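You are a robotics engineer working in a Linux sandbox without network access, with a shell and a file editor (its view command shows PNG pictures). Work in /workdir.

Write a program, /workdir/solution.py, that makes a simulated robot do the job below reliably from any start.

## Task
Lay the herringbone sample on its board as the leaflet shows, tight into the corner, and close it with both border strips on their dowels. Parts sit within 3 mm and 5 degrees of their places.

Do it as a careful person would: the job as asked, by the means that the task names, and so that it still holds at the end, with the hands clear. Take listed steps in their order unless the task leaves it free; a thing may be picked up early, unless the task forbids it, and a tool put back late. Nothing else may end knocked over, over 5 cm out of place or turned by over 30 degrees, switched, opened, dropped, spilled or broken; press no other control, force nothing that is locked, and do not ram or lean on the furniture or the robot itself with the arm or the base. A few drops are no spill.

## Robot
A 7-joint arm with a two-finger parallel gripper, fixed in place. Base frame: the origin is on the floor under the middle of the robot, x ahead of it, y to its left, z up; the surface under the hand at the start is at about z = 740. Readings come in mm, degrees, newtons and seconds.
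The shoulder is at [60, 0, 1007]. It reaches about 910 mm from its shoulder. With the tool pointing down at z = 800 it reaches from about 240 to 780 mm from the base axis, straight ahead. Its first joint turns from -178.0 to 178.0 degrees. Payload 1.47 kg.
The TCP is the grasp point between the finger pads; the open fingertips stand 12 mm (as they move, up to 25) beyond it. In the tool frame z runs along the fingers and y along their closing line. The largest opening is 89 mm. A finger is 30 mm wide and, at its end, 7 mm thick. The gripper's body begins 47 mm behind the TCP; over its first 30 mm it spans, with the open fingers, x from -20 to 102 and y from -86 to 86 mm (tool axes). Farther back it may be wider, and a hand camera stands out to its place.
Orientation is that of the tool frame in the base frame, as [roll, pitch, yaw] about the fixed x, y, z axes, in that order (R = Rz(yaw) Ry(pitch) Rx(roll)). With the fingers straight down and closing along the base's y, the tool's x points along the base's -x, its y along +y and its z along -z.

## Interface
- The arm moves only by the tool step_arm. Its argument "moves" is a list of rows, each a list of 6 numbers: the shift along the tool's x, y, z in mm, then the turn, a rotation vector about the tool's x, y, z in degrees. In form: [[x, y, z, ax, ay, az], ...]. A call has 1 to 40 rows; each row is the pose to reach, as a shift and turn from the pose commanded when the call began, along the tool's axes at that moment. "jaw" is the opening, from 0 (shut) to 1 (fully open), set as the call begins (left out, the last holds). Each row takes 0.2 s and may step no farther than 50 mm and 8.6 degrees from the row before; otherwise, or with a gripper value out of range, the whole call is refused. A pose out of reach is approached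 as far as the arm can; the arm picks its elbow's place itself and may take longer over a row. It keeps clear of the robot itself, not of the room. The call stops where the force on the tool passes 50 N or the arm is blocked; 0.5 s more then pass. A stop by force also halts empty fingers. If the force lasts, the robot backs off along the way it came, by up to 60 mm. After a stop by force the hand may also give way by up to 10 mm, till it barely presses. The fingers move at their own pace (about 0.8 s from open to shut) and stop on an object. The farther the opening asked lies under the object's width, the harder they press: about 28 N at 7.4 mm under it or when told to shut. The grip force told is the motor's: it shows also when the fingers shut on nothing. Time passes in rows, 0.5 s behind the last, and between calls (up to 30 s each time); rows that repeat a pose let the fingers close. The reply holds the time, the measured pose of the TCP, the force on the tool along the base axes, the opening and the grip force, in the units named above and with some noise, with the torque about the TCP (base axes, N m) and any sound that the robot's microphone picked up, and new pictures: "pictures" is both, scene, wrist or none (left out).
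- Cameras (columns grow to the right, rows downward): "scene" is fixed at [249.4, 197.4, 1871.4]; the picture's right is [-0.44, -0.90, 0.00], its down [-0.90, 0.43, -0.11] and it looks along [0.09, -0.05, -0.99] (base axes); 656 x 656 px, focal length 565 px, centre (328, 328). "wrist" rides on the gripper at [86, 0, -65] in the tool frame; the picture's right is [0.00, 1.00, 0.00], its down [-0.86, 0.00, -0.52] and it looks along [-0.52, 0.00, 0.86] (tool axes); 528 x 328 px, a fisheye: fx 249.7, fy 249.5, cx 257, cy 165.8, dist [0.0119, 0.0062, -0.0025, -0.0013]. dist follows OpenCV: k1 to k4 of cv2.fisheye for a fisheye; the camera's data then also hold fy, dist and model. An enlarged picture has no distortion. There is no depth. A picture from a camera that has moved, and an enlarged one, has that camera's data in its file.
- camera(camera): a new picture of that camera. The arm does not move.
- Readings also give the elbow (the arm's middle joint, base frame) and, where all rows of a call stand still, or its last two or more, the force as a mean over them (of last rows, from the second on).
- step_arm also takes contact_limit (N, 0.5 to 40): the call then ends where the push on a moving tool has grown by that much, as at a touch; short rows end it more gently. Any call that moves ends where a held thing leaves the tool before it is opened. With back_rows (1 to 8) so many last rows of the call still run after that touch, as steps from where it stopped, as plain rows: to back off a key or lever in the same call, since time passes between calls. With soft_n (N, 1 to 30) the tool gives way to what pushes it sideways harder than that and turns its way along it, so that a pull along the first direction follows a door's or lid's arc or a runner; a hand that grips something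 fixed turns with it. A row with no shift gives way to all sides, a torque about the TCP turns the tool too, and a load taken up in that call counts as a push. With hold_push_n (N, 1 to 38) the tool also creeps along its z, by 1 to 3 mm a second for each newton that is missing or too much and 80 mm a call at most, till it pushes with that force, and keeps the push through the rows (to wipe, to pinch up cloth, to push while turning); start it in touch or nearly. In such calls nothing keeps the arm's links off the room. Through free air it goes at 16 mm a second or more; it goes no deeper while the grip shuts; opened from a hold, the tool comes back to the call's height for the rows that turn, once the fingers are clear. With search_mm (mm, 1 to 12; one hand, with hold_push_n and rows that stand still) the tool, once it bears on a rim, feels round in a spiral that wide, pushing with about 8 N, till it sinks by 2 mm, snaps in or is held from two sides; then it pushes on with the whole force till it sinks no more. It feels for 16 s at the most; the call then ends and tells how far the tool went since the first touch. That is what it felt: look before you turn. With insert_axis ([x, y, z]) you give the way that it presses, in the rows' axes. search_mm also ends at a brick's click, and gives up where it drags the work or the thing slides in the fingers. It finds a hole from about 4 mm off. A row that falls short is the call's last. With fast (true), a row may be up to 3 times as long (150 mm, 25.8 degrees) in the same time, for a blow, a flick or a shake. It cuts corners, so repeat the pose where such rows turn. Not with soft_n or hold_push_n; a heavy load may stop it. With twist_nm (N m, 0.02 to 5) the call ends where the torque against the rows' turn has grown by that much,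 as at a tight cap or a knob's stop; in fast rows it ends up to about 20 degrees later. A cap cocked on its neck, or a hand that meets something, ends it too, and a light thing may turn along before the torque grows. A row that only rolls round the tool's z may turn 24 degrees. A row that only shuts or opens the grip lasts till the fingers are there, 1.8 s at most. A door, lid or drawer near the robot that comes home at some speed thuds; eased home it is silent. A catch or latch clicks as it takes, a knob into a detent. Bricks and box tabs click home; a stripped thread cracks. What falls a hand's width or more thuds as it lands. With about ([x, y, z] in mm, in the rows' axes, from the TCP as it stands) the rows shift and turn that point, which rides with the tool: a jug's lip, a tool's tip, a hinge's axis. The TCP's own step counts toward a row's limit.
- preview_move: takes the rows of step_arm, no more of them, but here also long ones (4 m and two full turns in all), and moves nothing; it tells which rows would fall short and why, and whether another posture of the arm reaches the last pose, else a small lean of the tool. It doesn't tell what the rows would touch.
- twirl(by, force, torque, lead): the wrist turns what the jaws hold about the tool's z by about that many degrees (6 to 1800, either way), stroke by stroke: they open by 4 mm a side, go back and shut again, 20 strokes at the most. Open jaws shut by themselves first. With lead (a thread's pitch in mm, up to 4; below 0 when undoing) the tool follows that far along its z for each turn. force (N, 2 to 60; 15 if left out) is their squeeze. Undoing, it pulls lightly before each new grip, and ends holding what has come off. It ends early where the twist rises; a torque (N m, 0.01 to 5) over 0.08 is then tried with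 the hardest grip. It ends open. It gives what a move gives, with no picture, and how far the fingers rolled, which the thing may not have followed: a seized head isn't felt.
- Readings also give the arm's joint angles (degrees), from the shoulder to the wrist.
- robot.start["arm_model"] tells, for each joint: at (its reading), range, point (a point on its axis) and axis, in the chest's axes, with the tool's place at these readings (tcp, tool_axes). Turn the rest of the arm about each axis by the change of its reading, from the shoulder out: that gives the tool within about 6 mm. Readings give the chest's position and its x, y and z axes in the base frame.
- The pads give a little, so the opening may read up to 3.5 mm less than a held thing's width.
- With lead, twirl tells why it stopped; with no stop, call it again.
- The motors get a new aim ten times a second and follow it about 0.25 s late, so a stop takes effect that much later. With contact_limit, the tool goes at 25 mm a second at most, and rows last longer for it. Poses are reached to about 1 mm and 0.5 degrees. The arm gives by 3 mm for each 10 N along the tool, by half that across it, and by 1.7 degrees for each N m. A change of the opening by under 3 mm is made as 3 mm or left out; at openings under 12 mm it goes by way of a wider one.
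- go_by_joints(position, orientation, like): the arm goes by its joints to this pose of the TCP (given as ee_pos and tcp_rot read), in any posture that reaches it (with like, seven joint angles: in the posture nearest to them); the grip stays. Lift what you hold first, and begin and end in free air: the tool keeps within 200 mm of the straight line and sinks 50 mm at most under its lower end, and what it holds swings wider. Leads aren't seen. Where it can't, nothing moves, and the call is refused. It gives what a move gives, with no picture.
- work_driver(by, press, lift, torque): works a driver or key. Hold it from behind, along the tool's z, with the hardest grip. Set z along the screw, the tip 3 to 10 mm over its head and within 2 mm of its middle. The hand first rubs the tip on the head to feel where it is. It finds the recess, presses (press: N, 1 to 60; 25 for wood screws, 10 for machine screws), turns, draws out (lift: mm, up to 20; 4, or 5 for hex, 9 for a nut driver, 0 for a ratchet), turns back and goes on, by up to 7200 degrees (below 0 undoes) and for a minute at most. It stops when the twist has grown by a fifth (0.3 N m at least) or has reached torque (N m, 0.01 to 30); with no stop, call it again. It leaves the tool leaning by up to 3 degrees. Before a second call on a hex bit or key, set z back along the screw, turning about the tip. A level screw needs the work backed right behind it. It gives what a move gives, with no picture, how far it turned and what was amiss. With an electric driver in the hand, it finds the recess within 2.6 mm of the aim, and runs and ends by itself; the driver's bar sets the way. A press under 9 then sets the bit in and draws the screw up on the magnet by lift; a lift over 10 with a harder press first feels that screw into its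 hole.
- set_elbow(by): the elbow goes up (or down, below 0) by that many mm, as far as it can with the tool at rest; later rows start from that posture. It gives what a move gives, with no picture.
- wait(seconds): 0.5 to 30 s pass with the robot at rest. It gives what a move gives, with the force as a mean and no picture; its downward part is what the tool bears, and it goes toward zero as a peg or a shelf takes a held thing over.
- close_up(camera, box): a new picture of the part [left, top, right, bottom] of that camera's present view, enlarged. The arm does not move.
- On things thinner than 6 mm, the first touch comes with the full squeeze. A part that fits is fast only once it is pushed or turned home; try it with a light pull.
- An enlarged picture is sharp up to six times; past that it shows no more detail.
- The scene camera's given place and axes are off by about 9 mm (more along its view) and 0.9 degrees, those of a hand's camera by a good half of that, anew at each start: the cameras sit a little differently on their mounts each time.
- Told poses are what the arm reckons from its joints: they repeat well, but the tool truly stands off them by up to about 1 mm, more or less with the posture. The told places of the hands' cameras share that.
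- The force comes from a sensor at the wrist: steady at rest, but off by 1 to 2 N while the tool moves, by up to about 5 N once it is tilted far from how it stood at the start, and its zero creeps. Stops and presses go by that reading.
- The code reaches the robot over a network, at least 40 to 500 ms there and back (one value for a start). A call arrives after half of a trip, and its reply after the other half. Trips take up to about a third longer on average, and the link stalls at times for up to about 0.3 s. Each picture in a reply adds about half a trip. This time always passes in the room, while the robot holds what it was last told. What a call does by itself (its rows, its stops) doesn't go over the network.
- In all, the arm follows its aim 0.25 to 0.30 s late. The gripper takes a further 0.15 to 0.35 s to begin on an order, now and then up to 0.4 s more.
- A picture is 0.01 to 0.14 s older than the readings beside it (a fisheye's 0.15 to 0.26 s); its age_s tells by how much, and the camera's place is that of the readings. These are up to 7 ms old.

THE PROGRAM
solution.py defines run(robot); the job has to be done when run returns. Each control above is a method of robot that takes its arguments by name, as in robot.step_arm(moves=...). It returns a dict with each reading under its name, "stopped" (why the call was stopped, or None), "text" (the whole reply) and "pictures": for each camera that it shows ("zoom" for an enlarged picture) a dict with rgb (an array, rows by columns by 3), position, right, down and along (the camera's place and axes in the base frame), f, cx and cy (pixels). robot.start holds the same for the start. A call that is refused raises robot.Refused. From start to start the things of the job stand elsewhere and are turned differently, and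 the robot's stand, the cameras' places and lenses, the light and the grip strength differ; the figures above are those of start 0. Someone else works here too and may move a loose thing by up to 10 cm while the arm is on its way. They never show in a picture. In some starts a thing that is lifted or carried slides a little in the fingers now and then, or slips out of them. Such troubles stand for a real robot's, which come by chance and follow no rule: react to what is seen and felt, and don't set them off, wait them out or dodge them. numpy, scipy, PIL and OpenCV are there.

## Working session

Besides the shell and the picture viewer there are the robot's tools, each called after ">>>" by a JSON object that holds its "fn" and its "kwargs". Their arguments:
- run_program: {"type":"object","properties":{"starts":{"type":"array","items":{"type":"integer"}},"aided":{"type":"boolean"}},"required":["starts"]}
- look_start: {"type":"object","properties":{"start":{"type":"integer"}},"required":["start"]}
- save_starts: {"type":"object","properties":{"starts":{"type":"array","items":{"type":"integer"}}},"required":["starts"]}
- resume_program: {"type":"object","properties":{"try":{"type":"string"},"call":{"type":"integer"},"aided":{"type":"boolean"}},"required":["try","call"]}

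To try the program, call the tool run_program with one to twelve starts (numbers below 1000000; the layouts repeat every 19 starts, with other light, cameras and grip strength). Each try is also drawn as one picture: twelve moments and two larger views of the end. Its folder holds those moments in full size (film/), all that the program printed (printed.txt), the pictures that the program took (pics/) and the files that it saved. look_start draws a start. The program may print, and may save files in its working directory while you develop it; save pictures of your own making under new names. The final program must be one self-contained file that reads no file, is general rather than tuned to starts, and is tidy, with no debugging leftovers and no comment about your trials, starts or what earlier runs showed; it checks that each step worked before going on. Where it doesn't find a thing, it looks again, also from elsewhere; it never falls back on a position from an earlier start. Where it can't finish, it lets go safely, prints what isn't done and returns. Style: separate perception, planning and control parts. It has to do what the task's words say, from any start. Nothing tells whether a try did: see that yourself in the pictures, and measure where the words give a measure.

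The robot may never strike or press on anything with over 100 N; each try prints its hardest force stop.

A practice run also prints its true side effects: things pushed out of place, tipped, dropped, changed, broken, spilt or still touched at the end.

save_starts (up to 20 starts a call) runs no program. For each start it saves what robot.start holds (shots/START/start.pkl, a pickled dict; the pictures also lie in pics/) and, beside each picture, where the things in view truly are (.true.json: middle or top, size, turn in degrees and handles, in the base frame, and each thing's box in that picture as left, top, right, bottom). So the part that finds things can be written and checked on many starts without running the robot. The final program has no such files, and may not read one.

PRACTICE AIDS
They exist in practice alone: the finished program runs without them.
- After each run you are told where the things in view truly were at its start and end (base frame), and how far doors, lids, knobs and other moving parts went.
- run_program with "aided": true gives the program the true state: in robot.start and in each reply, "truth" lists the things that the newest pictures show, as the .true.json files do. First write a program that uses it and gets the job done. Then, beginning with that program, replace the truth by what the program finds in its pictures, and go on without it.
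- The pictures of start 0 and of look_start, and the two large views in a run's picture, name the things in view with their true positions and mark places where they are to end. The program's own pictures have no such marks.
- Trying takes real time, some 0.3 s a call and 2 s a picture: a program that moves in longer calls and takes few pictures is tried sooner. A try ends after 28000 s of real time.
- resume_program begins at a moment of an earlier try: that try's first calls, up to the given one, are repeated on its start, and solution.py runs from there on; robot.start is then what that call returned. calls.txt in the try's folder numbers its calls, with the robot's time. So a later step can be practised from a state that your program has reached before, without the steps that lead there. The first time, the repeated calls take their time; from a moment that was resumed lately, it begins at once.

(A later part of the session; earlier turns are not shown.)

```bash
cd /workdir; sed -n 68,200p src/e_job.py; cat src/d_control.py; cat src/z_dev.py modes/slips.py
```

```text
            return []
        try:
            self.untwist()
            self.travel(tool, MAX_OPENING)
        except Setback as setback:
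            print('Leaving out a view: %s.' % setback)
            return []
        return [self.arm.picture(around)]

    def survey(self, ahead=-40):
        """Views that cover the table around the board."""
        middle = np.r_[self.world.middle[:2], TABLE_Z]
        offsets = (460, 230, 0, -230, -460)[::1 if self.arm.tool[1, 3] > middle[1] else -1]
        return [view for offset in offsets for view in self.look_at(middle + (ahead, offset, 0), 420)]

    # ------------------------------------------------------------ finding everything

    def locate_board(self):
        self.arm.unfold(plan_look((480, 30, TABLE_Z), 450, 0, 0, [COLUMN]))
        views = [self.arm.picture()]
        for point in (None, (450, 250), (450, -250), (620, 0), (350, 0)):
            views += [] if point is None else self.look_at((*point, TABLE_Z), 450)
            board = find_board(views)
            if board is not None:
                self.arm.camera.white = board_colour(views, board)
                self.world = World(board)
                return
        raise Failure('the board was not found')

    def locate_leaflet(self, views):
        """Finds the leaflet, which the hand has to keep clear of."""
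        world = self.world
        for aside in (None, 0, -200, 200):
            if aside is not None:
                views = views + self.look_at(place(world.board, (-90, FIELD / 2 + aside, 0)), 440, 0, 15)
            world.leaflet = find_leaflet(views, world.board)
            trace('leaflet', None if world.leaflet is None else six_of(world.leaflet))
            if world.leaflet is not None:
                return
        print('The leaflet was not seen; the hand keeps off the space behind the board.')
        world.leaflet = world.board @ shift(-110, FIELD / 2, -PLATE_THICKNESS) @ turn(z=180)

    def measure_board(self, views):
        """Looks at the board from several sides and heights to learn its exact place and the camera's seat."""
        world = self.world
        views = sorted(views, key=lambda view: np.linalg.norm(view.eye - world.middle))[:3]
        rounds = ((((90, 120), 330, -90, -12), ((20, 20), 230, 0, -30), ((150, 120), 330, 90, -25)),
                  (((120, 120), 380, 50, 10), ((120, 120), 380, -50, -30)))
        for looks in rounds:
            for spot, distance, yaw, slant in looks:
                views += self.look_at(place(world.board, (*spot, 0)), distance, yaw, slant)
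            fit = calibrate(views, world.board, self.arm.camera)
            trace('board', fit.pose[:3, 3], round(heading(fit.pose[:, 0]), 2), round(fit.support, 2), six_of(self.arm.camera.mount))
            if fit.support > 0.65:
                world.board = fit.pose
                return
        raise Failure('the board could not be measured')

    def set_up(self):
        self.locate_board()
        world = self.world
        views = self.survey()
        self.locate_leaflet(views)
        self.measure_board(views)
        self.locate_leaflet(views)
        self.find_parts(views)

    def search_around(self, point):
        """Looks closely and from three sides for missing parts around a point."""
        world, spot = self.world, np.r_[point[:2], TABLE_Z + THICKNESS]
        facing = heading(spot - SHOULDER)
        views = [view for yaw in (-70, 0, 70) for view in self.look_at(spot, 290, facing + yaw, -20)]
        if not views:
            return
        take_stock(views, world, support=0.85)
        trace('  search around', spot, 'missing', [str(kind) for kind in world.missing()])
        while world.missing() and (part := search_part(views, world, spot)) is not None:
            world.parts.append(part)

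    def find_parts(self, views):
        """Takes stock of the whole table, and looks closely at any wood that the views leave unexplained."""
        world = self.world
        world.table = find_table(views, world)
        take_stock(views, world)
        trace('missing', [str(kind) for kind in world.missing()])
        leads = [blob.centre for blob in find_blobs(views, world, world.part_boxes())
                 if blob.size[0] < STRIP_LENGTH + 130 and np.linalg.norm(blob.centre - SHOULDER) < 950]
        for lead in sorted(leads, key=lambda lead: np.linalg.norm(lead - world.middle))[:4] + [world.middle]:
            if world.missing():
                self.search_around(lead)

    # ------------------------------------------------------------ taking and putting down

    def sight(self, part):
        """Finds a part anew in a close picture, together with the loose parts next to it."""
        world = self.world
        views = [self.arm.picture(part.box.corners(35))]
        fit = refit(views, part, ON_A_LEVEL, NUDGED, world.obstacles(part))
        if fit is None:
            raise Setback('the %s is not where it was' % part.kind)
        trace('  sight', part.kind, six_of(inverse(part.pose) @ fit.pose)[[0, 1, 5]], round(fit.support, 2))
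        part.pose = fit.pose
        for other in neighbours(world, [part]):
            fit = refit(views, other, ON_A_LEVEL, UNMOVED, world.obstacles(other))
            other.pose = other.pose if fit is None else fit.pose

    def pick(self, part, grasp):
        """Takes a part and lifts it; False if a closer look shows that the grasp doesn't fit."""
        arm, world, self.part = self.arm, self.world, part
        trace('  pick', part.kind, part.kind.height, six_of(part.pose), 'cost', grasp.cost, polar(part.pose @ grasp.relative))
        self.untwist()
        self.travel(hover_pose(part.pose @ grasp.relative), grasp.opening)
        self.sight(part)
        if not grasp_fits(world, part, grasp):
            return False
        tool = part.pose @ grasp.relative
        world.failed_grasps.append(tool)
        arm.follow([approach_pose(part, tool)])
        if arm.feel(tool, 6):
            raise Setback('a finger landed on something beside the %s' % part.kind)
        arm.grip(0)
        if abs(arm.opening - part.kind.width) > 4:
            trace('width', arm.opening)
            raise Setback('the fingers missed the %s' % part.kind)
        world.failed_grasps.pop()
        self.held, self.held_askew = held_poses(arm.tool, part.pose)
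        arm.follow([self.clear_of_table(arm.aim)])
        return True

    def check_hold(self):
        """Measures how the part sits in the fingers."""
        arm, kind = self.arm, self.load.kind
        if abs(arm.opening - kind.width) > 4:


# ======================================================================================
# Control
# ======================================================================================

class Setback(Exception):
    """A step didn't go as planned; the job takes stock and goes on."""


class Arm:
    """The arm, the gripper and the wrist camera, commanded by poses in the base frame.

    tool is the measured pose and aim the commanded one, from which the robot counts the rows.
    """
    ROW_SHIFT, ROW_TURN, ROWS_PER_CALL = 44.0, 7.5, 20

    def __init__(self, robot):
        self.robot = robot
        self.camera = Camera()
        self.jaw = MAX_OPENING
        self.read(robot.start)
        self.aim = self.tool

    def read(self, reply):
        self.tool = frame(reply['ee_pos'], Rotation.from_euler('xyz', reply['tcp_rot'], degrees=True).as_matrix())
        self.opening = reply['gripper_width']
        self.force, self.torque = np.array(reply['force']), np.array(reply['ft_torque'])
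        self.elbow, self.joints = np.array(reply['elbow']), reply['joint angles']
        self.stopped = reply['stopped']

    def call(self, control, **arguments):
        try:
            return getattr(self.robot, control)(**arguments)
        except self.robot.Refused as refusal:
            raise Setback('the robot refused a call (%s)' % refusal)

    def step(self, poses, **options):
        rows = [six_of(inverse(self.aim) @ pose).round(3).tolist() for pose in poses]
        self.read(self.call('step_arm', moves=rows, jaw=self.jaw / MAX_OPENING, **options))
        self.aim = self.tool if self.stopped else poses[-1]

    def unfold(self, tool):
        """Goes to a pose by the joints, in the posture that suits work on the table."""
        angles = Rotation.from_matrix(tool[:3, :3]).as_euler('xyz', degrees=True)
        self.read(self.call('go_by_joints', position=tool[:3, 3].tolist(), orientation=angles.tolist(),
                            like=[polar(tool)[1], -10, 0, 120, 0, 70, 0]))
        self.aim = self.tool

    def raise_elbow(self):
        """Brings the elbow, which wanders sideways move by move, back above the arm."""
        wrist = place(self.tool, (0, 0, -WRIST_TO_TCP)) - SHOULDER
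        if abs(place(turn(z=-heading(wrist)), self.elbow - SHOULDER)[1]) > 90:
            self.read(self.call('set_elbow', by=300))

    @property
    def twisted(self):
        """Whether the first and third joints have wound against each other toward their limits."""
        return abs(self.joints[2]) > 100

    def line(self, start, end, step):
        """Evenly spaced poses from after start to end."""
        six = six_of(inverse(start) @ end)
        count = int(max(np.linalg.norm(six[:3]) / step, np.linalg.norm(six[3:]) / self.ROW_TURN)) + 1
        return [between(start, end, (row + 1) / count) for row in range(count)]

    def follow(self, poses, jaw=None):
        """Moves through free air along straight lines between the poses and settles on the last."""
        self.jaw = self.jaw if jaw is None else jaw
        for _ in range(2):
            rows = [row for a, b in zip([self.aim] + poses, poses) for row in self.line(a, b, self.ROW_SHIFT)]
            for first in range(0, len(rows), self.ROWS_PER_CALL):
                chunk = rows[first:first + self.ROWS_PER_CALL]
                self.step(chunk + chunk[-1:])
                if self.stopped:
                    raise Setback('the arm was stopped (%s)' % self.stopped)
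            error = six_of(inverse(self.aim) @ self.tool)
            if np.linalg.norm(error[:3]) < 2 and np.linalg.norm(error[3:]) < 1:
                self.aim = between(self.aim, self.tool, 0.2)
                return
            self.aim, poses = self.tool, poses[-1:]
        if np.linalg.norm(error[:3]) > 8:
            raise Setback('the arm fell short of its aim')

    def feel(self, end, limit, slow=0.0):
        """Moves straight toward a pose, over the last slow mm in short steps; whether a touch ended the move."""
        start, way = self.aim, end[:3, 3] - self.aim[:3, 3]
        split = between(start, end, max(0.0, 1 - slow / (np.linalg.norm(way) + 1e-9)))
        rows = self.line(start, split, max(4.0, np.linalg.norm(way) / 20)) + (self.line(split, end, 1.5) if slow else [])
        self.step(rows + [end], contact_limit=limit)
        if self.stopped:
            self.aim = between(start, end, (self.tool[:3, 3] - start[:3, 3]) @ way / (way @ way + 1e-9))
        return bool(self.stopped)

    def wipe(self, way, force):
        """Moves along a level way while the fingertips keep pressing."""
        self.step([self.aim] * 3 + self.line(self.aim, shift(*way) @ self.aim, 3.0), hold_push_n=force)
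        self.aim = self.tool

    def grip(self, jaw):
        self.jaw = jaw
        self.step([self.aim])

    def picture(self, points=None, of_load=False):
        """A picture of the wrist camera: enlarged to hold the points, or as wide as it goes.

        The hand is masked out, but not the fingers in a picture of the load, which shows between them.
        """
        box = [100, 0, 428, 328]
        if points is not None:
            rays = place(inverse(self.tool @ CAMERA_IN_TOOL), points)
            aside = np.linalg.norm(rays[:, :2], axis=1, keepdims=True) + 1e-9
            pixels = FISHEYE_CENTRE + FISHEYE_FOCAL * rays[:, :2] / aside * np.arctan2(aside, rays[:, 2:])
            low = np.clip(pixels.min(0), (100, 0), (368, 268))
            box = [int(value) for value in np.r_[low, np.clip(pixels.max(0), low + 60, (428, 328))]]
        reply = self.call('close_up', camera='wrist', box=box)
        fingers = [] if of_load else finger_boxes(self.opening) + link_boxes(self.opening)
        return View(reply['pictures']['zoom'], self.camera, moved(fingers + [PALM], self.tool))


# ---- DEV ONLY
import pickle as _pickle, time as _time, traceback as _tb, base64 as _b64
np.set_printoptions(precision=1, suppress=True, linewidth=170)
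_STATE = None
_MODE = None
class _Rec:
    def __init__(s, robot):
        s.r, s.log, s.Refused = robot, [], robot.Refused
        s.start = robot.start
    def __getattr__(s, name):
        def call(**kw):
            try:
                r = getattr(s.r, name)(**kw)
            except s.Refused as e:
                s.log.append((name, kw, str(e))); raise
            d = {k: v for k, v in r.items() if k not in ('pictures',)}
            d['pictures'] = {k: dict(p, rgb=cv2.imencode('.jpg', np.asarray(p['rgb'], np.uint8), [1, 95])[1]) for k, p in (r.get('pictures') or {}).items()}
            s.log.append((name, kw, d)); return r
        return call
def _dump(job):
    w = job.world
    return dict(board=w.board, leaflet=w.leaflet, table=w.table, mount=job.arm.camera.mount, white=job.arm.camera.white, jaw=job.arm.jaw, aim=job.arm.aim,
                failed=list(w.failed_grasps),
                parts=[(p.kind.wood, p.kind.length, p.kind.width, p.kind.height, p.pose.copy(), None if p.slot is None else SLOTS.index(p.slot)) for p in w.parts])
def _load(job, d):
    w = job.world = World(d['board']); w.leaflet = d['leaflet']; w.table = d.get("table", d.get("spread")); job.arm.camera.mount = d['mount']; job.arm.camera.white = d['white']
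    w.parts = [Part(Kind(*p[:4]), p[4], None if p[5] is None else SLOTS[p[5]]) for p in d['parts']]
    job.arm.jaw = d['jaw']; job.arm.aim = d['aim']; w.failed_grasps = d['failed']
def _devrun(robot, _run=run):
    rec = _Rec(robot); t = _time.process_time()
    import builtins
    lines = []; states = {}
    def tr(*w): lines.append('[%d] ' % len(rec.log) + ' '.join(str(x) for x in w))
    def pr(*w): tr(*w); builtins.print(*w)
    globals()['trace'] = tr; globals()['print'] = pr
    if not hasattr(Job, '_advance'): Job._advance, Job._set_up = Job.advance, Job.set_up
    def advance(job, slot):
        states[len(rec.log)] = _dump(job); return Job._advance(job, slot)
    Job.advance = advance
    if _STATE:
        def set_up(job):
            if 'ee_pos' not in robot.start: pass
            _load(job, _pickle.loads(_b64.b64decode(_STATE)))
        Job.set_up = set_up
    try:
        _MODE(rec) if _MODE else _run(rec)
    except Exception:
        pr(_tb.format_exc())
    builtins.print('calls', len(rec.log), 'cpu %.0f' % (_time.process_time() - t))
    open('trace.txt', 'w').write('\n'.join(lines) + '\n')
    _pickle.dump(dict(start={k: v for k, v in robot.start.items() if k != 'pictures'}, log=rec.log, states=states), open('log.pkl', 'wb'))
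run = _devrun
def _slips(robot, chance=0.7, per_slot=1):
    rng = np.random.default_rng(int(abs(robot.start['ee_pos'][0] * 1000 + robot.start['ee_pos'][1] * 10)))
    jobs = []; init = Job.__init__; step = Arm.step; count = Counter(); rolled = set()
    def __init__(s, r): init(s, r); jobs.append(s)
    def bad(arm, poses, **o):
        job = jobs[0]
        if job.load is not None and not o and len(poses) > 5 and arm.jaw == 0 and job.world.open_slots():
            slot = job.world.open_slots()[0]
            zone = [Box(job.world.board @ PLATE.pose, PLATE.size + (0, 0, 400))]
            near = [i for i, p in enumerate(poses[:-1]) if i and clearance([Box(p @ job.held, job.load.kind.size)], zone) < 0]
            if near and slot not in rolled:
                rolled.add(slot)
                if rng.random() < chance:
                    k = int(rng.choice(near)) if rng.random() < 0.75 else int(rng.integers(1, near[0] + 1))
                    step(arm, poses[:k]); arm.jaw = job.load.kind.width + 12
                    step(arm, poses[k:k + 3]); arm.jaw = 0; step(arm, [arm.aim])
                    raise Setback('INJECTED slip of the %s' % job.load.kind)
        return step(arm, poses, **o)
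    seating = plan_seating; errors = {s: shift(*turn(z=rng.uniform(0, 360))[:3, 0] * 2.8) for s in STRIP_SLOTS}
    def off_seating(world, held, slot):
        tool = seating(world, held, slot)
        return None if tool is None else errors[slot] @ tool
    globals()['plan_seating'] = off_seating
    Job.__init__ = __init__; Arm.step = bad
    try: _devrun.__defaults__[0](robot)
    finally: Job.__init__ = init; Arm.step = step; globals()['plan_seating'] = seating
_MODE = _slips
```

```bash
cd /workdir; sed -n 1,340p src/b_perception.py
```

```text
# ======================================================================================
# Perception
# ======================================================================================

class Camera:
    """What is learnt about the wrist camera: how it sits on its mount, and its colour cast."""

    def __init__(self):
        self.mount = np.eye(4)
        self.white = np.ones(3)

    def tones(self, rgb):
        """Colours, with the cast removed, as warmth (red over blue), redness (red over green) and lightness."""
        red, green, blue = np.moveaxis(np.log(rgb / self.white.astype(np.float32) + 4), -1, 0)
        return np.stack([red - blue, red - green, green], -1)


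class View:
    """One enlarged, undistorted picture of the wrist camera."""

    def __init__(self, picture, camera, masked):
        self.camera = camera
        self.focal = picture['f']
        self.centre = np.array([picture['cx'], picture['cy']]) - 0.5
        axes = np.column_stack([picture['right'], picture['down'], picture['along']])
        self.told = frame(picture['position'], Rotation.from_matrix(axes).as_matrix())
        rgb = cv2.GaussianBlur(np.asarray(picture['rgb'], np.float32), (0, 0), 0.8)
        self.rgb = rgb * np.float32(70 / max(rgb.mean(), 1.0))
        self.brightness = cv2.GaussianBlur(self.rgb.mean(2), (0, 0), 12)
        self.open_area = 1 - self.outline(masked, 2.5)

    @property
    def pose(self):
        return self.told @ self.camera.mount

    @property
    def eye(self):
        return self.pose[:3, 3]

    def project(self, points, pose=None):
        """The pixels of points, and how many pixels a millimetre spans there."""
        pose = self.pose if pose is None else pose
        local = (points - pose[:3, 3]) @ pose[:3, :3]
        scale = self.focal / np.maximum(local[..., 2], 1.0)
        return local[..., :2] * scale[..., None] + self.centre, scale

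    def outline(self, boxes, margin=0.0):
        """A mask of the pixels that the boxes cover."""
        mask = np.zeros(self.rgb.shape[:2], np.float32)
        for box in boxes:
            pixels = np.clip(self.project(box.corners(margin))[0], -3e4, 3e4)
            cv2.fillConvexPoly(mask, cv2.convexHull(np.round(pixels).astype(np.int32)), 1.0)
        return mask

    def sees(self, points, occluders=()):
        seen = sample(self.open_area, self.project(points)[0]) > 0.99
        for box in occluders:
            seen &= ~box.hides(self.eye, points)
        return seen

    def tones(self):
        return self.camera.tones(self.rgb)

    def colours(self, points, occluders=()):
        """The colours of those points that are in sight."""
        return sample(self.rgb, self.project(points[self.sees(points, occluders)])[0])

    def contrast(self, pixels, normals, step):
        """The colour step across an edge at these pixels, as a share of the brightness around them."""
        ahead, behind = sample(self.rgb, pixels + normals * step), sample(self.rgb, pixels - normals * step)
        return np.linalg.norm(ahead - behind, axis=-1) / (2 * sample(self.brightness, pixels) + 60)


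def sample(image, pixels):
    """The image's values at any array of pixel places; zero outside."""
    flat = np.asarray(pixels, np.float32).reshape(-1, 2)
    rows = np.pad(flat, ((0, 1024 - len(flat) % 1024), (0, 0))).reshape(-1, 1024, 2)
    values = cv2.remap(image, rows, None, cv2.INTER_LINEAR).reshape((-1,) + image.shape[2:])
    return values[:len(flat)].reshape(pixels.shape[:-1] + image.shape[2:])


# ---------------------------------------------------------------- fitting models to edges

@dataclass
class Edges:
    """Points on a model's edges, with the edge's direction and number and the way across the side face to its twin.

    The edges at the foot of a side face have the number -1.
    """
    points: np.ndarray
    tangents: np.ndarray
    side: np.ndarray
    to_twin: np.ndarray

    @staticmethod
    def of_prism(corners, top, height, spacing):
        """The upper and lower rims of an upright prism whose corners are listed anticlockwise."""
        rows = []
        for number, (start, end) in enumerate(zip(corners, corners[1:] + corners[:1])):
            start, way = np.r_[start, top], np.r_[np.subtract(end, start), 0]
            length = np.linalg.norm(way)
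            for distance in np.linspace(2.5, length - 2.5, max(int(length / spacing), 8)):
                point = start + way * distance / length
                rows += [(point, way / length, number, (0, 0, -height)),
                         (point - (0, 0, height), way / length, -1, (0, 0, height))]
        return Edges(*map(np.array, zip(*rows)))

    def __add__(self, other):
        return Edges(*(np.concatenate(pair) for pair in zip(vars(self).values(), vars(other).values())))

    def __getitem__(self, chosen):
        return Edges(*(values[chosen] for values in vars(self).values()))

    def in_picture(self, view, pose):
        """The points' pixels, the edges' unit normals there and the pixels per millimetre."""
        pixels, scale = view.project(place(pose, self.points))
        along = view.project(place(pose, self.points + 0.5 * self.tangents))[0] - pixels
        normals = along[:, ::-1] * (1, -1) / (np.linalg.norm(along, axis=1, keepdims=True) + 1e-9)
        return pixels, normals, scale

    def in_sight(self, view, pose, occluders, reach=0.0):
        """The points that show, without those whose twin shows within reach and could be mistaken for them."""
        upper = self.side >= 0
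        pixels, normals, scale = self.in_picture(view, pose)
        apart = np.abs(((view.project(place(pose, self.points + self.to_twin))[0] - pixels) * normals).sum(1)) / scale
        feet = self.points + self.to_twin * upper[:, None]
        facing = (np.cross(self.tangents, (0, 0, 1)) * (place(inverse(pose), view.eye) - feet)).sum(1) > 0
        face_shows = facing & (apart > 0.7) & view.sees(place(pose, feet), occluders)
        return self[view.sees(place(pose, self.points), occluders) & np.where(face_shows, apart > reach + 1, upper)]


def rectangle(x, y):
    return [(x[0], y[0]), (x[1], y[0]), (x[1], y[1]), (x[0], y[1])]


@functools.lru_cache(maxsize=None)
def part_edges(kind):
    """A part's rims and a strip's holes; the odd sides tell where it lies along its length."""
    x, y, z = kind.size / 2 - (EASED_EDGE, EASED_EDGE, 0)
    edges = Edges.of_prism(rectangle((-x, x), (-y, y)), z, kind.height, 4.0)
    if kind != STRIP:
        return edges
    angles = np.tile(np.linspace(0, 2 * np.pi, 20, endpoint=False), 2)
    radial = np.column_stack([np.cos(angles), np.sin(angles), 0 * angles])
    rims = HOLE_RADIUS * radial + np.repeat([(-HOLE_OFFSET, 0, z), (HOLE_OFFSET, 0, z)], 20, axis=0)
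    return edges + Edges(rims, np.cross((0, 0, 1), radial), np.repeat((3, 1), 20), 0 * rims)


def board_edges():
    out, far, limits = -STRIP_WIDTH, FIELD + STRIP_WIDTH, (-30, FIELD + 30)
    fences = [(out, out), (far, out), (far, 0), (0, 0), (0, FIELD), (out, FIELD)]
    return (Edges.of_prism(fences, THICKNESS, THICKNESS, 5.0)
            + Edges.of_prism(rectangle(limits, limits), 0, PLATE_THICKNESS, 5.0))


@dataclass
class Matches:
    """Model points together with the picture edges found for them."""
    view: View
    points: np.ndarray
    side: np.ndarray
    pixels: np.ndarray
    normals: np.ndarray
    scale: np.ndarray
    sides_sought: np.ndarray

    def misfit(self, pose, camera_pose=None):
        """How far, in mm, each point lies from its edge with the model at this pose."""
        pixels = self.view.project(place(pose, self.points), camera_pose)[0]
        return ((pixels - self.pixels) * self.normals).sum(1) / self.scale


def align_in_picture(view, pixels, normals, scale):
    """Edge pixels, shifted by up to 18 mm and scaled by up to 6 %, so that they lie best on the picture's edges."""
    steps = np.arange(-18, 18.1, 1.5) * scale
    offsets = np.array(list(itertools.product(steps, steps)))
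    middle = pixels.mean(0)
    trials = np.concatenate([middle + (pixels - middle) * zoom + offsets[:, None]
                             for zoom in np.arange(0.94, 1.061, 0.015)])
    contrast = view.contrast(trials[:, ::3], normals[::3], 1.5 * scale)
    return trials[np.minimum(contrast, 0.3).mean(1).argmax()]


def match_edges(view, edges, pose, reach, occluders=(), roughly_placed=False):
    """Looks for the clearest edge within reach of each visible model point."""
    edges = edges.in_sight(view, pose, occluders, 0.0 if roughly_placed else reach)
    pixels, normals, scale = edges.in_picture(view, pose)
    if roughly_placed:
        pixels = align_in_picture(view, pixels, normals, np.median(scale))
    steps = np.linspace(-1, 1, 33) * np.maximum(reach * scale, 2.0)[:, None]
    lines = pixels[:, None] + steps[..., None] * normals[:, None]
    inside = (sample(view.open_area, lines[:, [0, -1]] + 2 * normals[:, None] * [[-1], [1]]) > 0.99).all(1)
    strength = np.mean([view.contrast(lines + aside * normals[:, None, ::-1] * (1, -1), normals[:, None], 0.8)
                        for aside in (-1.5, 0, 1.5)], axis=0)
    best, peak = strength.argmax(1), strength.max(1, initial=0)
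    near_peak = np.abs(steps - steps[np.arange(len(best)), best][:, None]) < 2
    weights = np.maximum(strength - 0.7 * peak[:, None], 0) * near_peak + 1e-9
    found = pixels + normals * ((weights * steps).sum(1) / weights.sum(1))[:, None]
    good = inside & (best > 0) & (best < 32) & (peak > 0.025)
    return Matches(view, edges.points[good], edges.side[good], found[good], normals[good], scale[good],
                   edges.side[inside])


@dataclass
class Fit:
    """A fitted pose, and for each upper edge of the model how many points were in sight and how many lie on an edge."""
    pose: np.ndarray
    sought: np.ndarray
    hits: np.ndarray

    @staticmethod
    def of(matches, pose):
        on_edge = [m.side[np.abs(m.misfit(pose)) < np.maximum(0.9, 0.9 / m.scale)] for m in matches]
        return Fit(pose, *(np.bincount(np.concatenate([[-1]] + sides) + 1, minlength=5)[1:]
                           for sides in ([m.sides_sought for m in matches], on_edge)))

    @property
    def support(self):
        return self.hits.sum() / max(self.sought.sum(), 20)

    @property
    def firm(self):
        """Whether the pose is pinned down both ways, with no side in sight that lacks its edge."""
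        in_sight = self.sought >= 5
        return (in_sight[0::2].any() and in_sight[1::2].any() and self.support > 0.6
                and (self.hits >= 0.4 * self.sought)[in_sight].all())


def solve(misfit, unknowns, tolerance):
    """Robust least squares for unknowns that are expected to be of about size one."""
    identity = np.eye(len(unknowns))
    for _ in range(5):
        errors = misfit(unknowns)
        slopes = np.column_stack([misfit(unknowns + 1e-3 * axis) - errors for axis in identity]) / 1e-3
        weighted = slopes.T / (1 + (errors / tolerance) ** 2)
        unknowns = unknowns - np.linalg.solve(weighted @ slopes + 0.3 * identity, weighted @ errors + 0.3 * unknowns)
    return unknowns


def fit_edges(views, edges, pose, freedom, reaches, occluders=()):
    """Moves a model onto the pictures' edges; freedom is the spread allowed along and about its own axes."""
    def posed(unknowns):
        return pose @ motion(unknowns * freedom)

    unknowns = np.zeros(6)
    for reach in reaches:
        matches = [match_edges(view, edges, posed(unknowns), reach, occluders) for view in views]
        unknowns = solve(lambda trial: np.concatenate([m.misfit(posed(trial)) for m in matches]), unknowns, reach / 4)
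    return Fit.of([match_edges(view, edges, posed(unknowns), 1.5, occluders) for view in views], posed(unknowns))


def refit(views, part, freedom, trials, occluders=()):
    """Fits a part from each of the trial motions in turn; the best and nearest fit that is firm, or None.

    A part that has hardly moved may lack one faint edge.
    """
    edges, best, best_merit = part_edges(part.kind), None, 0.0
    for trial in trials:
        fit = fit_edges(views, edges, part.pose @ motion(trial), freedom, (5.0, 3.0, 1.5), occluders)
        change = np.linalg.norm(six_of(inverse(part.pose) @ fit.pose))
        merit = fit.support - 0.004 * change
        if (fit.firm or (change < 2.5 and fit.support > 0.8)) and merit > best_merit:
            best, best_merit = fit, merit
            if fit.firm and fit.support > 0.85:
                break
    return best


def trial_motions(**choices):
    """All combinations of the given shifts and turns, the smallest first."""
    axes = [choices.get(name, (0,)) for name in ('x', 'y', 'z', 'roll', 'pitch', 'yaw')]
    return sorted(itertools.product(*axes), key=np.linalg.norm)


# The freedoms of a fit, and the motions that it is started from.
ON_A_LEVEL = (5, 5, 0, 0, 0, 8)
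SHIFTED_IN_THE_HAND = (8, 0.5, 5, 0.5, 0.05, 0.5)
TIPPED_IN_THE_HAND = (8, 0.5, 5, 0.5, 8, 0.5)
ASKEW_IN_THE_HAND = (8, 2, 5, 8, 8, 8)
ANY_WAY = (5, 5, 5, 8, 8, 8)
UNMOVED = trial_motions()
NUDGED = trial_motions(x=(0, -7, 7), y=(0, -7, 7), yaw=(0, -7, 7))
SAGGED = trial_motions(x=(0, -3, 3), z=(0, -5))
SLID = trial_motions(x=(0, -7, 7, -14, 14, -21, 21), z=(0, -6), pitch=(0, -9, 9, -18, 18))


def fit_load(view, expected, askew):
    """The fit of a held part: as a rule where it is expected or a little off, else tipped or askew; or None."""
    fit = refit([view], expected, SHIFTED_IN_THE_HAND, SAGGED)
    if fit is not None and fit.support > 0.8:
        return fit
    return refit([view], expected, TIPPED_IN_THE_HAND, SLID) or refit([view], askew, ASKEW_IN_THE_HAND, NUDGED)


# ---------------------------------------------------------------- maps of the table

class TableMap:
    """A grid over the table, and pictures laid onto it."""
    LOW, HIGH = np.array([100.0, -800.0]), np.array([1050.0, 800.0])

    def __init__(self, step):
        self.step = step
        self.columns, self.rows = ((self.HIGH - self.LOW) / step).astype(int)

    def points(self, z):
        x, y = np.meshgrid(np.arange(self.columns), np.arange(self.rows))
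        return np.dstack([x * self.step + self.LOW[0], y * self.step + self.LOW[1], np.full(x.shape, z)])

    def lay(self, view, image, z):
        """The image as it falls on the level z."""
        return cv2.remap(image, view.project(self.points(z))[0].astype(np.float32), None, cv2.INTER_LINEAR)

    def weight(self, view, z, usable):
        """How much a view counts at each cell: most where it looks straight down."""
        rays = self.points(z) - view.eye
        return (self.lay(view, usable, z) > 0.99) * (rays[..., 2] ** 2 / (rays ** 2).sum(2)) ** 4

    def blend(self, views, z):
        """The tones of all views on the level z, and which cells were seen."""
        weights = [self.weight(view, z, view.open_area) for view in views]
        total = sum(weights)
        tones = sum(self.lay(view, view.tones(), z) * weight[..., None] for view, weight in zip(views, weights))
        return tones / (total[..., None] + 1e-9), total > 1e-3

    def cover(self, boxes, margin):
        """A mask of the cells under the boxes."""
        mask = np.zeros((self.rows, self.columns), np.uint8)
        for box in boxes:
            cells = np.round((box.corners(margin)[:, :2] - self.LOW) / self.step).astype(np.int32)
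            cv2.fillConvexPoly(mask, cv2.convexHull(cells), 1)
        return mask > 0

    def best_match(self, layers, radius, yaws, allowed=None):
        """Where a pattern fits best. Each layer is a map with its (x range, y range, weight) patches.

        Returns the score and the pattern's pose on the floor plan.
        """
        half = int(radius / self.step)
```

```bash
cd /workdir; sed -n 340,646p src/b_perception.py
```

```text
        half = int(radius / self.step)
        grid = np.dstack(np.meshgrid(*[np.arange(-half, half + 1) * self.step] * 2))
        best = (-np.inf, None)
        for yaw in yaws:
            x, y = np.moveaxis(grid @ turn(z=yaw)[:2, :2], 2, 0)
            score = 0
            for image, patches in layers:
                masks = [((x >= xs[0]) & (x <= xs[1]) & (y >= ys[0]) & (y <= ys[1]), w) for xs, ys, w in patches]
                kernel = sum(mask * w / max(mask.sum(), 1) for mask, w in masks)
                score = score + cv2.filter2D(image.astype(np.float32), -1, kernel, borderType=cv2.BORDER_CONSTANT)
            if allowed is not None:
                score = np.where(allowed, score, -np.inf)
            row, column = np.unravel_index(score.argmax(), score.shape)
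            if score[row, column] > best[0]:
                best = (score[row, column], shift(*(self.LOW + self.step * np.array([column, row]))) @ turn(z=yaw))
        return best


def ramp(values, low, high):
    return np.clip((values - low) / (high - low), 0, 1)


# ---------------------------------------------------------------- the board, the table and the leaflet

def find_board(views):
    """The board's rough pose, from its red corner around a plain field; None if it isn't in the pictures."""
    table = TableMap(3.0)
    tones, seen = table.blend(views, TABLE_Z + PLATE_THICKNESS + THICKNESS)
    red = ramp(tones[..., 1], 0.3, 0.55) * seen
    plain = ramp(-np.abs(tones[..., 0] - 0.05), -0.4, -0.25) * seen
    near, far = -FIELD / 2, FIELD / 2
    fence, outside, whole = (near - 24, near), (near - 42, near - 28), (near - 24, far)
    layers = [(red, [(fence, whole, 0.3), (whole, fence, 0.3), (outside, whole, -0.15), (whole, outside, -0.15),
                     ((near + 14, far), (near + 14, far), -0.4)]),
              (plain, [((near + 20, far), (near + 20, far), 0.4)])]
    _, pose = table.best_match(layers, 235, np.arange(0, 360, 6))
    score, pose = table.best_match(layers, 235, heading(pose[:, 0]) + np.arange(-4, 4.1, 1))
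    return pose @ shift(near, near, TABLE_Z + PLATE_THICKNESS) if score > 0.65 else None


def board_colour(views, board):
    """The colour of the bare grey field, which serves as the camera's white."""
    cells = place(board, [(x, y, 0) for x in range(40, 220, 10) for y in range(40, 220, 10)])
    colours = np.concatenate([view.colours(cells) for view in views])
    return np.median(colours / colours[:, 1:2], axis=0)


def calibrate(views, board, camera):
    """Fits the board's pose and the camera's seat on its mount to views from several sides.

    Sets the camera's mount and returns the board's fit.
    """
    def posed(unknowns):
        return (board @ motion(unknowns[:6] * (20, 20, 0, 0, 0, 3)), motion(unknowns[6:] * (4, 4, 6, 0.6, 0.6, 0.6)))

    def misfit(unknowns):
        pose, mount = posed(unknowns)
        return np.concatenate([m.misfit(pose, m.view.told @ mount) for m in matches])

    edges, unknowns = board_edges(), np.zeros(12)
    pose, camera.mount = posed(unknowns)
    for number, (reach, tolerance) in enumerate(((3.0, 2.0), (3.0, 0.8), (2.0, 0.5), (1.5, 0.4), (1.2, 0.3))):
        matches = [match_edges(view, edges, pose, reach, moved(FENCES, pose), number == 0) for view in views]
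        unknowns = solve(misfit, unknowns, tolerance)
        pose, camera.mount = posed(unknowns)
    return Fit.of(matches, pose)


def find_table(views, world):
    """The corners of the table's top: around what is known of it and the ground of the colour seen at the board."""
    table = TableMap(3.0)
    tones, seen = table.blend(views, TABLE_Z)
    plate = [PLATE.moved(world.board)]
    around = table.cover(plate, 60) & ~table.cover(plate, 20) & seen
    if not around.any():
        return world.table
    alike = (np.linalg.norm(tones[..., :2] - np.median(tones[around][:, :2], axis=0), axis=2) < 0.25) & seen
    alike = cv2.morphologyEx(alike.astype(np.uint8), cv2.MORPH_OPEN, np.ones((4, 4)))
    labels = cv2.connectedComponents(alike | table.cover(plate, 40))[1]
    points = table.points(TABLE_Z)[labels == labels[table.cover(plate, 0)][0]][:, :2]
    return cv2.boxPoints(cv2.minAreaRect(np.r_[points, world.table].astype(np.float32)))


def find_leaflet(views, board):
    """The pose of the leaflet that stands behind the board, from its lower edge; None if it isn't seen."""
    table = TableMap(3.0)
    tones, seen = table.blend(views, TABLE_Z)
    cloth = (1 - 2 * ramp(tones[..., 0], -0.35, -0.12)) * seen
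    local = place(inverse(board), table.points(TABLE_Z))
    behind = (local[..., 0] < -45) & (local[..., 0] > -330) & (np.abs(local[..., 1] - FIELD / 2) < 300)
    half = LEAFLET_WIDTH / 2
    layers = [(cloth, [((-14, -2), (-half, half), 0.35), ((2, 14), (-half, half), -0.35),
                       ((0, 20), (half + 2, half + 30), 0.1), ((0, 20), (-half - 30, -half - 2), 0.1),
                       ((2, 20), (half - 30, half - 2), -0.05), ((2, 20), (2 - half, 30 - half), -0.05)])]
    score, pose = table.best_match(layers, 250, heading(-board[:, 0]) + np.arange(-40, 40.1, 1.5), behind)
    return raised(pose, TABLE_Z) if score > 0.55 else None


# ---------------------------------------------------------------- parts

def best_views(views, box):
    """The two views that show a box most fully and from nearest."""
    worth = {view: view.sees(box.corners()).mean() / np.linalg.norm(view.eye - box.centre) for view in views}
    return sorted(views, key=worth.get, reverse=True)[:2]


def top_face(box):
    return place(box.pose, box.size * list(itertools.product(np.linspace(-0.42, 0.42, 9), (-0.3, 0, 0.3), [0.5])))


def wood_of(views, box):
    """Which wood the top of a box shows; None if it isn't wood all over, or is hidden."""
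    x, y, z = box.size / 2 + (14, 14, 0)
    around = place(box.pose, Edges.of_prism(rectangle((-x, x), (-y, y)), -z, 0, 8.0).points)
    for view in views:
        top, ground = (view.camera.tones(view.colours(points)) for points in (top_face(box), around))
        if len(top) < 12:
            continue
        warmth, redness, lightness = np.median(top, axis=0)
        if np.mean(top[:, 0] > 0.12) < 0.8:
            return None
        if redness > 0.45:
            return 'cherry'
        cloth = ground[ground[:, 0] < -0.2, 2]
        paleness = lightness - np.median(cloth) - 0.4 if len(cloth) > 5 else 0.0
        return 'oak' if paleness + 3 * (warmth - 2 * redness - 0.03) > 0 else 'walnut'
    return None


def footprint_map(table, views, world):
    """Maps of what stands on the table: how surely a cell is under wood, and the tones of its top."""
    top = TABLE_Z + THICKNESS
    solid, tones, total = 0, 0, 1e-6
    for view in views:
        picture = view.tones()
        wooden = ramp(picture[..., 0], -0.1, 0.3)
        unknown = np.maximum(view.outline([PLATE.moved(world.board)]), 1 - view.open_area)
        levels = [table.lay(view, np.maximum(wooden, unknown), z) for z in (TABLE_Z + 3, top - 8)]
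        weight = table.weight(view, top, view.open_area * (1 - view.outline(world.leaflet_boxes())))
        solid = solid + weight * np.min(levels + [table.lay(view, wooden, top)], axis=0)
        tones = tones + weight[..., None] * table.lay(view, picture, top)
        total = total + weight
    return solid / total, tones / total[..., None]


def find_blobs(views, world, known):
    """The wooden things on the table that aren't among the known boxes, each as a level box."""
    table = TableMap(1.5)
    solid, tones = footprint_map(table, views, world)
    wood = (solid > 0.5) & ~table.cover([PLATE.moved(world.board)] + known, 1.5)
    red = cv2.medianBlur(tones[..., 1].astype(np.float32), 5) > 0.42
    blobs = []
    for mask in (wood & red, wood & ~red):
        mask = cv2.morphologyEx(mask.astype(np.uint8), cv2.MORPH_CLOSE, np.ones((3, 3)))
        mask = cv2.morphologyEx(mask, cv2.MORPH_OPEN, cv2.getStructuringElement(cv2.MORPH_ELLIPSE, (7, 7)))
        for contour in cv2.findContours(mask, cv2.RETR_EXTERNAL, cv2.CHAIN_APPROX_SIMPLE)[0]:
            centre, sides, angle = cv2.minAreaRect(contour)
            pose = shift(*(table.LOW + np.array(centre) * table.step), TABLE_Z + THICKNESS / 2)
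            if cv2.contourArea(contour) * table.step ** 2 > 400 and world.on_table([pose[:3, 3]]):
                size = np.r_[np.sort(sides)[::-1] * table.step + 1, THICKNESS]
                blobs.append(Box(pose @ turn(z=angle + (0 if sides[0] > sides[1] else 90)), size))
    return blobs


def identify(views, blob, support):
    """The part that a blob is, if that share of its edges shows; else None."""
    if not np.any([view.sees(blob.corners(5)) for view in views], axis=0).all():
        return None
    views = best_views(views, blob)
    wood = wood_of(views, blob)
    for kind in dict.fromkeys(KIT):
        if kind.wood == wood and (np.abs(blob.size - kind.size - 2) < (16, 11, 11)).all():
            fit = fit_edges(views, part_edges(kind), blob.pose, ON_A_LEVEL, (5.0, 3.0, 2.0))
            if fit.support > support:
                return Part(kind, fit.pose)
    return None


def still_there(views, part):
    """Whether a part lies where it was last seen; it is taken to unless a view from above shows otherwise."""
    rays = {view: view.eye - part.box.centre for view in views}
    views = best_views([view for view, ray in rays.items() if ray[2] > 1.2 * np.hypot(*ray[:2])
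                        and view.sees(top_face(part.box)).mean() > 0.8], part.box)
    if not views:
        return True
    fit = fit_edges(views, part_edges(part.kind), part.pose, ON_A_LEVEL, (3.0, 2.0))
    in_place = fit.support > 0.45 and np.linalg.norm(fit.pose[:3, 3] - part.box.centre) < 3.5
    wooden = wood_of(views, part.box) is not None
    return (in_place or wooden) if part.slot is not None else (in_place and wooden)


def fit_laid(views, world, part):
    """The fit of a part that should lie in its slot, or None. Joints between like woods hardly show and are left out."""
    if not views:
        return None
    alike = [other for other in world.laid() if other is not part and other.kind.wood == part.kind.wood]
    occluders = world.obstacles(part) + [Box(other.pose, other.kind.size + 3) for other in alike]
    fit = fit_edges(views, part_edges(part.kind), part.pose, ON_A_LEVEL, (2.0, 1.5), occluders)
    return fit if fit.firm else refit(views, part, ON_A_LEVEL, NUDGED, occluders)


def take_stock(views, world, support=0.45):
    """Forgets the parts that have left their places and adds those that lie flat and free on the table."""
    world.parts = [part for part in world.parts if still_there(views, part)]
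    for blob in find_blobs(views, world, world.part_boxes()):
        part = identify(views, blob, support)
        if part is not None and part.kind in world.missing():
            world.parts.append(part)


# ---------------------------------------------------------------- a part that has fallen

def novelty(view, world):
    """Where a picture shows wood (1) or bare ground (-1) apart from the known things, and where it has new edges."""
    tones = view.tones()
    wooden = ramp(tones[..., 0], 0.0, 0.2)
    tops = moved(FENCES, world.board) + world.part_boxes()
    plate_rim = view.outline([PLATE.moved(world.board)], 1.0) - view.outline([lid_of(PLATE.moved(world.board))], -1.0)
    known = np.maximum(view.outline(tops + moved(DOWELS, world.board), 1.0), plate_rim)
    for box in tops:
        face = view.outline([lid_of(box)], -1.5) > 0
        if face.any():
            known[face] = 1 - ramp(np.abs(tones[face] - np.median(tones[face], axis=0)).sum(1), 0.4, 0.7)
    slopes = [cv2.Sobel(view.rgb, cv2.CV_32F, *order) for order in ((1, 0), (0, 1))]
    edges = ramp(np.linalg.norm(np.dstack(slopes), axis=2) / (2 * view.brightness + 60), 0.1, 0.35)
    for box in tops + [PLATE.moved(world.board)]:
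        for shape in (box, lid_of(box)):
            edges *= 1 - view.outline([shape], 1.8) + view.outline([shape], -1.8)
    return np.dstack([wooden * (1 - known) - (1 - wooden), edges]) * view.open_area[..., None]


def lid_of(box):
    """The top face of a box, as a box with no height."""
    return Box(box.pose @ shift(z=box.size[2] / 2), box.size * (1, 1, 0))


def search_part(views, world, near):
    """Looks around a point for any of the missing parts, however it has come to rest; the likeliest, or None."""
    table = TableMap(1.5)
    ground = np.full((table.rows, table.columns), TABLE_Z, np.float32)
    for box in world.obstacles():
        ground = np.maximum(ground, table.cover([box], -2.0) * np.float32(box.corners()[:, 2].max()))
    maps = {view: novelty(view, world) for view in views}
    best_merit, best = 1.4, None
    for kind in [stance for kind in dict.fromkeys(world.missing()) for stance in kind.stances]:
        for pose in likely_poses(maps, table, ground, kind, near):
            for fit, bonus in resting_fits(views, world, kind, pose):
                part = Part(kind, fit.pose)
                merit = (fit.support + pose_scores(maps, kind, fit.pose[None])[0] + bonus
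                         + 0.2 * (wood_of(views, part.box) == kind.wood) - tilt_of(fit.pose) / 600)
                trace('    candidate', kind, kind.height, round(merit, 2), round(fit.support, 2), six_of(fit.pose)) if merit > 1.9 else None
                if fit.support > 0.5 and merit > best_merit and world.on_table([part.box.centre]):
                    best_merit, best = merit, part
    trace('  search', round(best_merit, 2), best and (str(best.kind), best.kind.height, six_of(best.pose)))
    return best


def resting_fits(views, world, kind, pose):
    """A part's fit with any tilt and, with a bonus as the likelier case, its fit on the nearest level that can bear it."""
    edges, reaches = part_edges(kind), (5.0, 3.0, 2.0, 1.5)
    free = fit_edges(views, edges, pose, ANY_WAY, reaches, world.obstacles())
    if tilt_of(free.pose) > 15:
        return [(free, 0.0)]
    top = place(free.pose, (0, 0, kind.height / 2))
    levels = TABLE_Z + np.array([0, PLATE_THICKNESS, THICKNESS, PLATE_THICKNESS + THICKNESS])
    level = levels[np.abs(levels + kind.height - top[2]).argmin()]
    pose = shift(*top[:2], level + kind.height / 2) @ turn(z=heading(free.pose[:, 0]))
    return [(free, 0.0), (fit_edges(views, edges, pose, ON_A_LEVEL, reaches, world.obstacles()), 0.12)]


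def pose_scores(maps, kind, poses):
    """For each pose, how much of the part would cover new wood and how much of its rim new edges."""
    body = np.array(list(itertools.product(np.linspace(-1, 1, 5), (-1, 0, 1), (-1, 1)))) * (kind.size / 2 - 2)
    rim = part_edges(kind).points[part_edges(kind).side >= 0]
    points = np.r_[body, rim[np.linspace(0, len(rim) - 1, 26).astype(int)]]
    points = points @ poses[:, :3, :3].transpose(0, 2, 1) + poses[:, None, :3, 3]
    values = np.mean([sample(image, view.project(points)[0]) for view, image in maps.items()], axis=0)
    return values[:, :len(body), 0].mean(1) + values[:, len(body):, 1].mean(1)


def likely_poses(maps, table, ground, kind, near):
    """The best resting poses of a few swarms of guesses that are narrowed down step by step."""
    random = np.random.default_rng(0)
    underside = np.array(list(itertools.product(np.linspace(-1, 1, 13), np.linspace(-1, 1, 5), [-1]))) * kind.size / 2

    def resting(guesses):
        poses = np.tile(np.eye(4), (len(guesses), 1, 1))
        poses[:, :3, :3] = Rotation.from_euler('ZYX', guesses[:, 2:5], degrees=True).as_matrix()
        poses[:, :2, 3] = guesses[:, :2]
        points = underside @ poses[:, :3, :3].transpose(0, 2, 1) + poses[:, None, :3, 3]
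        below = sample(ground, (points[..., :2] - table.LOW) / table.step)
        poses[:, 2, 3] = (below - points[..., 2]).max(1) + np.maximum(guesses[:, 5], -2)
        return poses

    steepness = min(1.0, 70 / kind.length)
    spread = np.array([8, 8, 12 * steepness, 8 * steepness, 12, 3])
    blurred = [{view: cv2.GaussianBlur(image, (0, 0), blur) for view, image in maps.items()} for blur in (7, 4, 2, 1)]
    best = []
    for yaw in np.arange(0, 180, 45):
        guesses = random.uniform((*near[:2] - 110, yaw - 25, 0, 0, 0), (*near[:2] + 110, yaw + 25, 0, 0, 0), (3000, 6))
        for step in range(12):
            scores = pose_scores(blurred[step // 3], kind, resting(guesses)) - 0.005 * np.abs(guesses[:, 5])
            elite = guesses[np.argsort(-scores)[:30]]
            guesses = np.r_[elite, np.repeat(elite, 12, axis=0) + random.normal(size=(360, 6)) * spread * 0.82 ** step]
            guesses[:, 3:5] = np.clip(guesses[:, 3:5], -50, 50)
        best.append(resting(elite[:1])[0])
    return best
```

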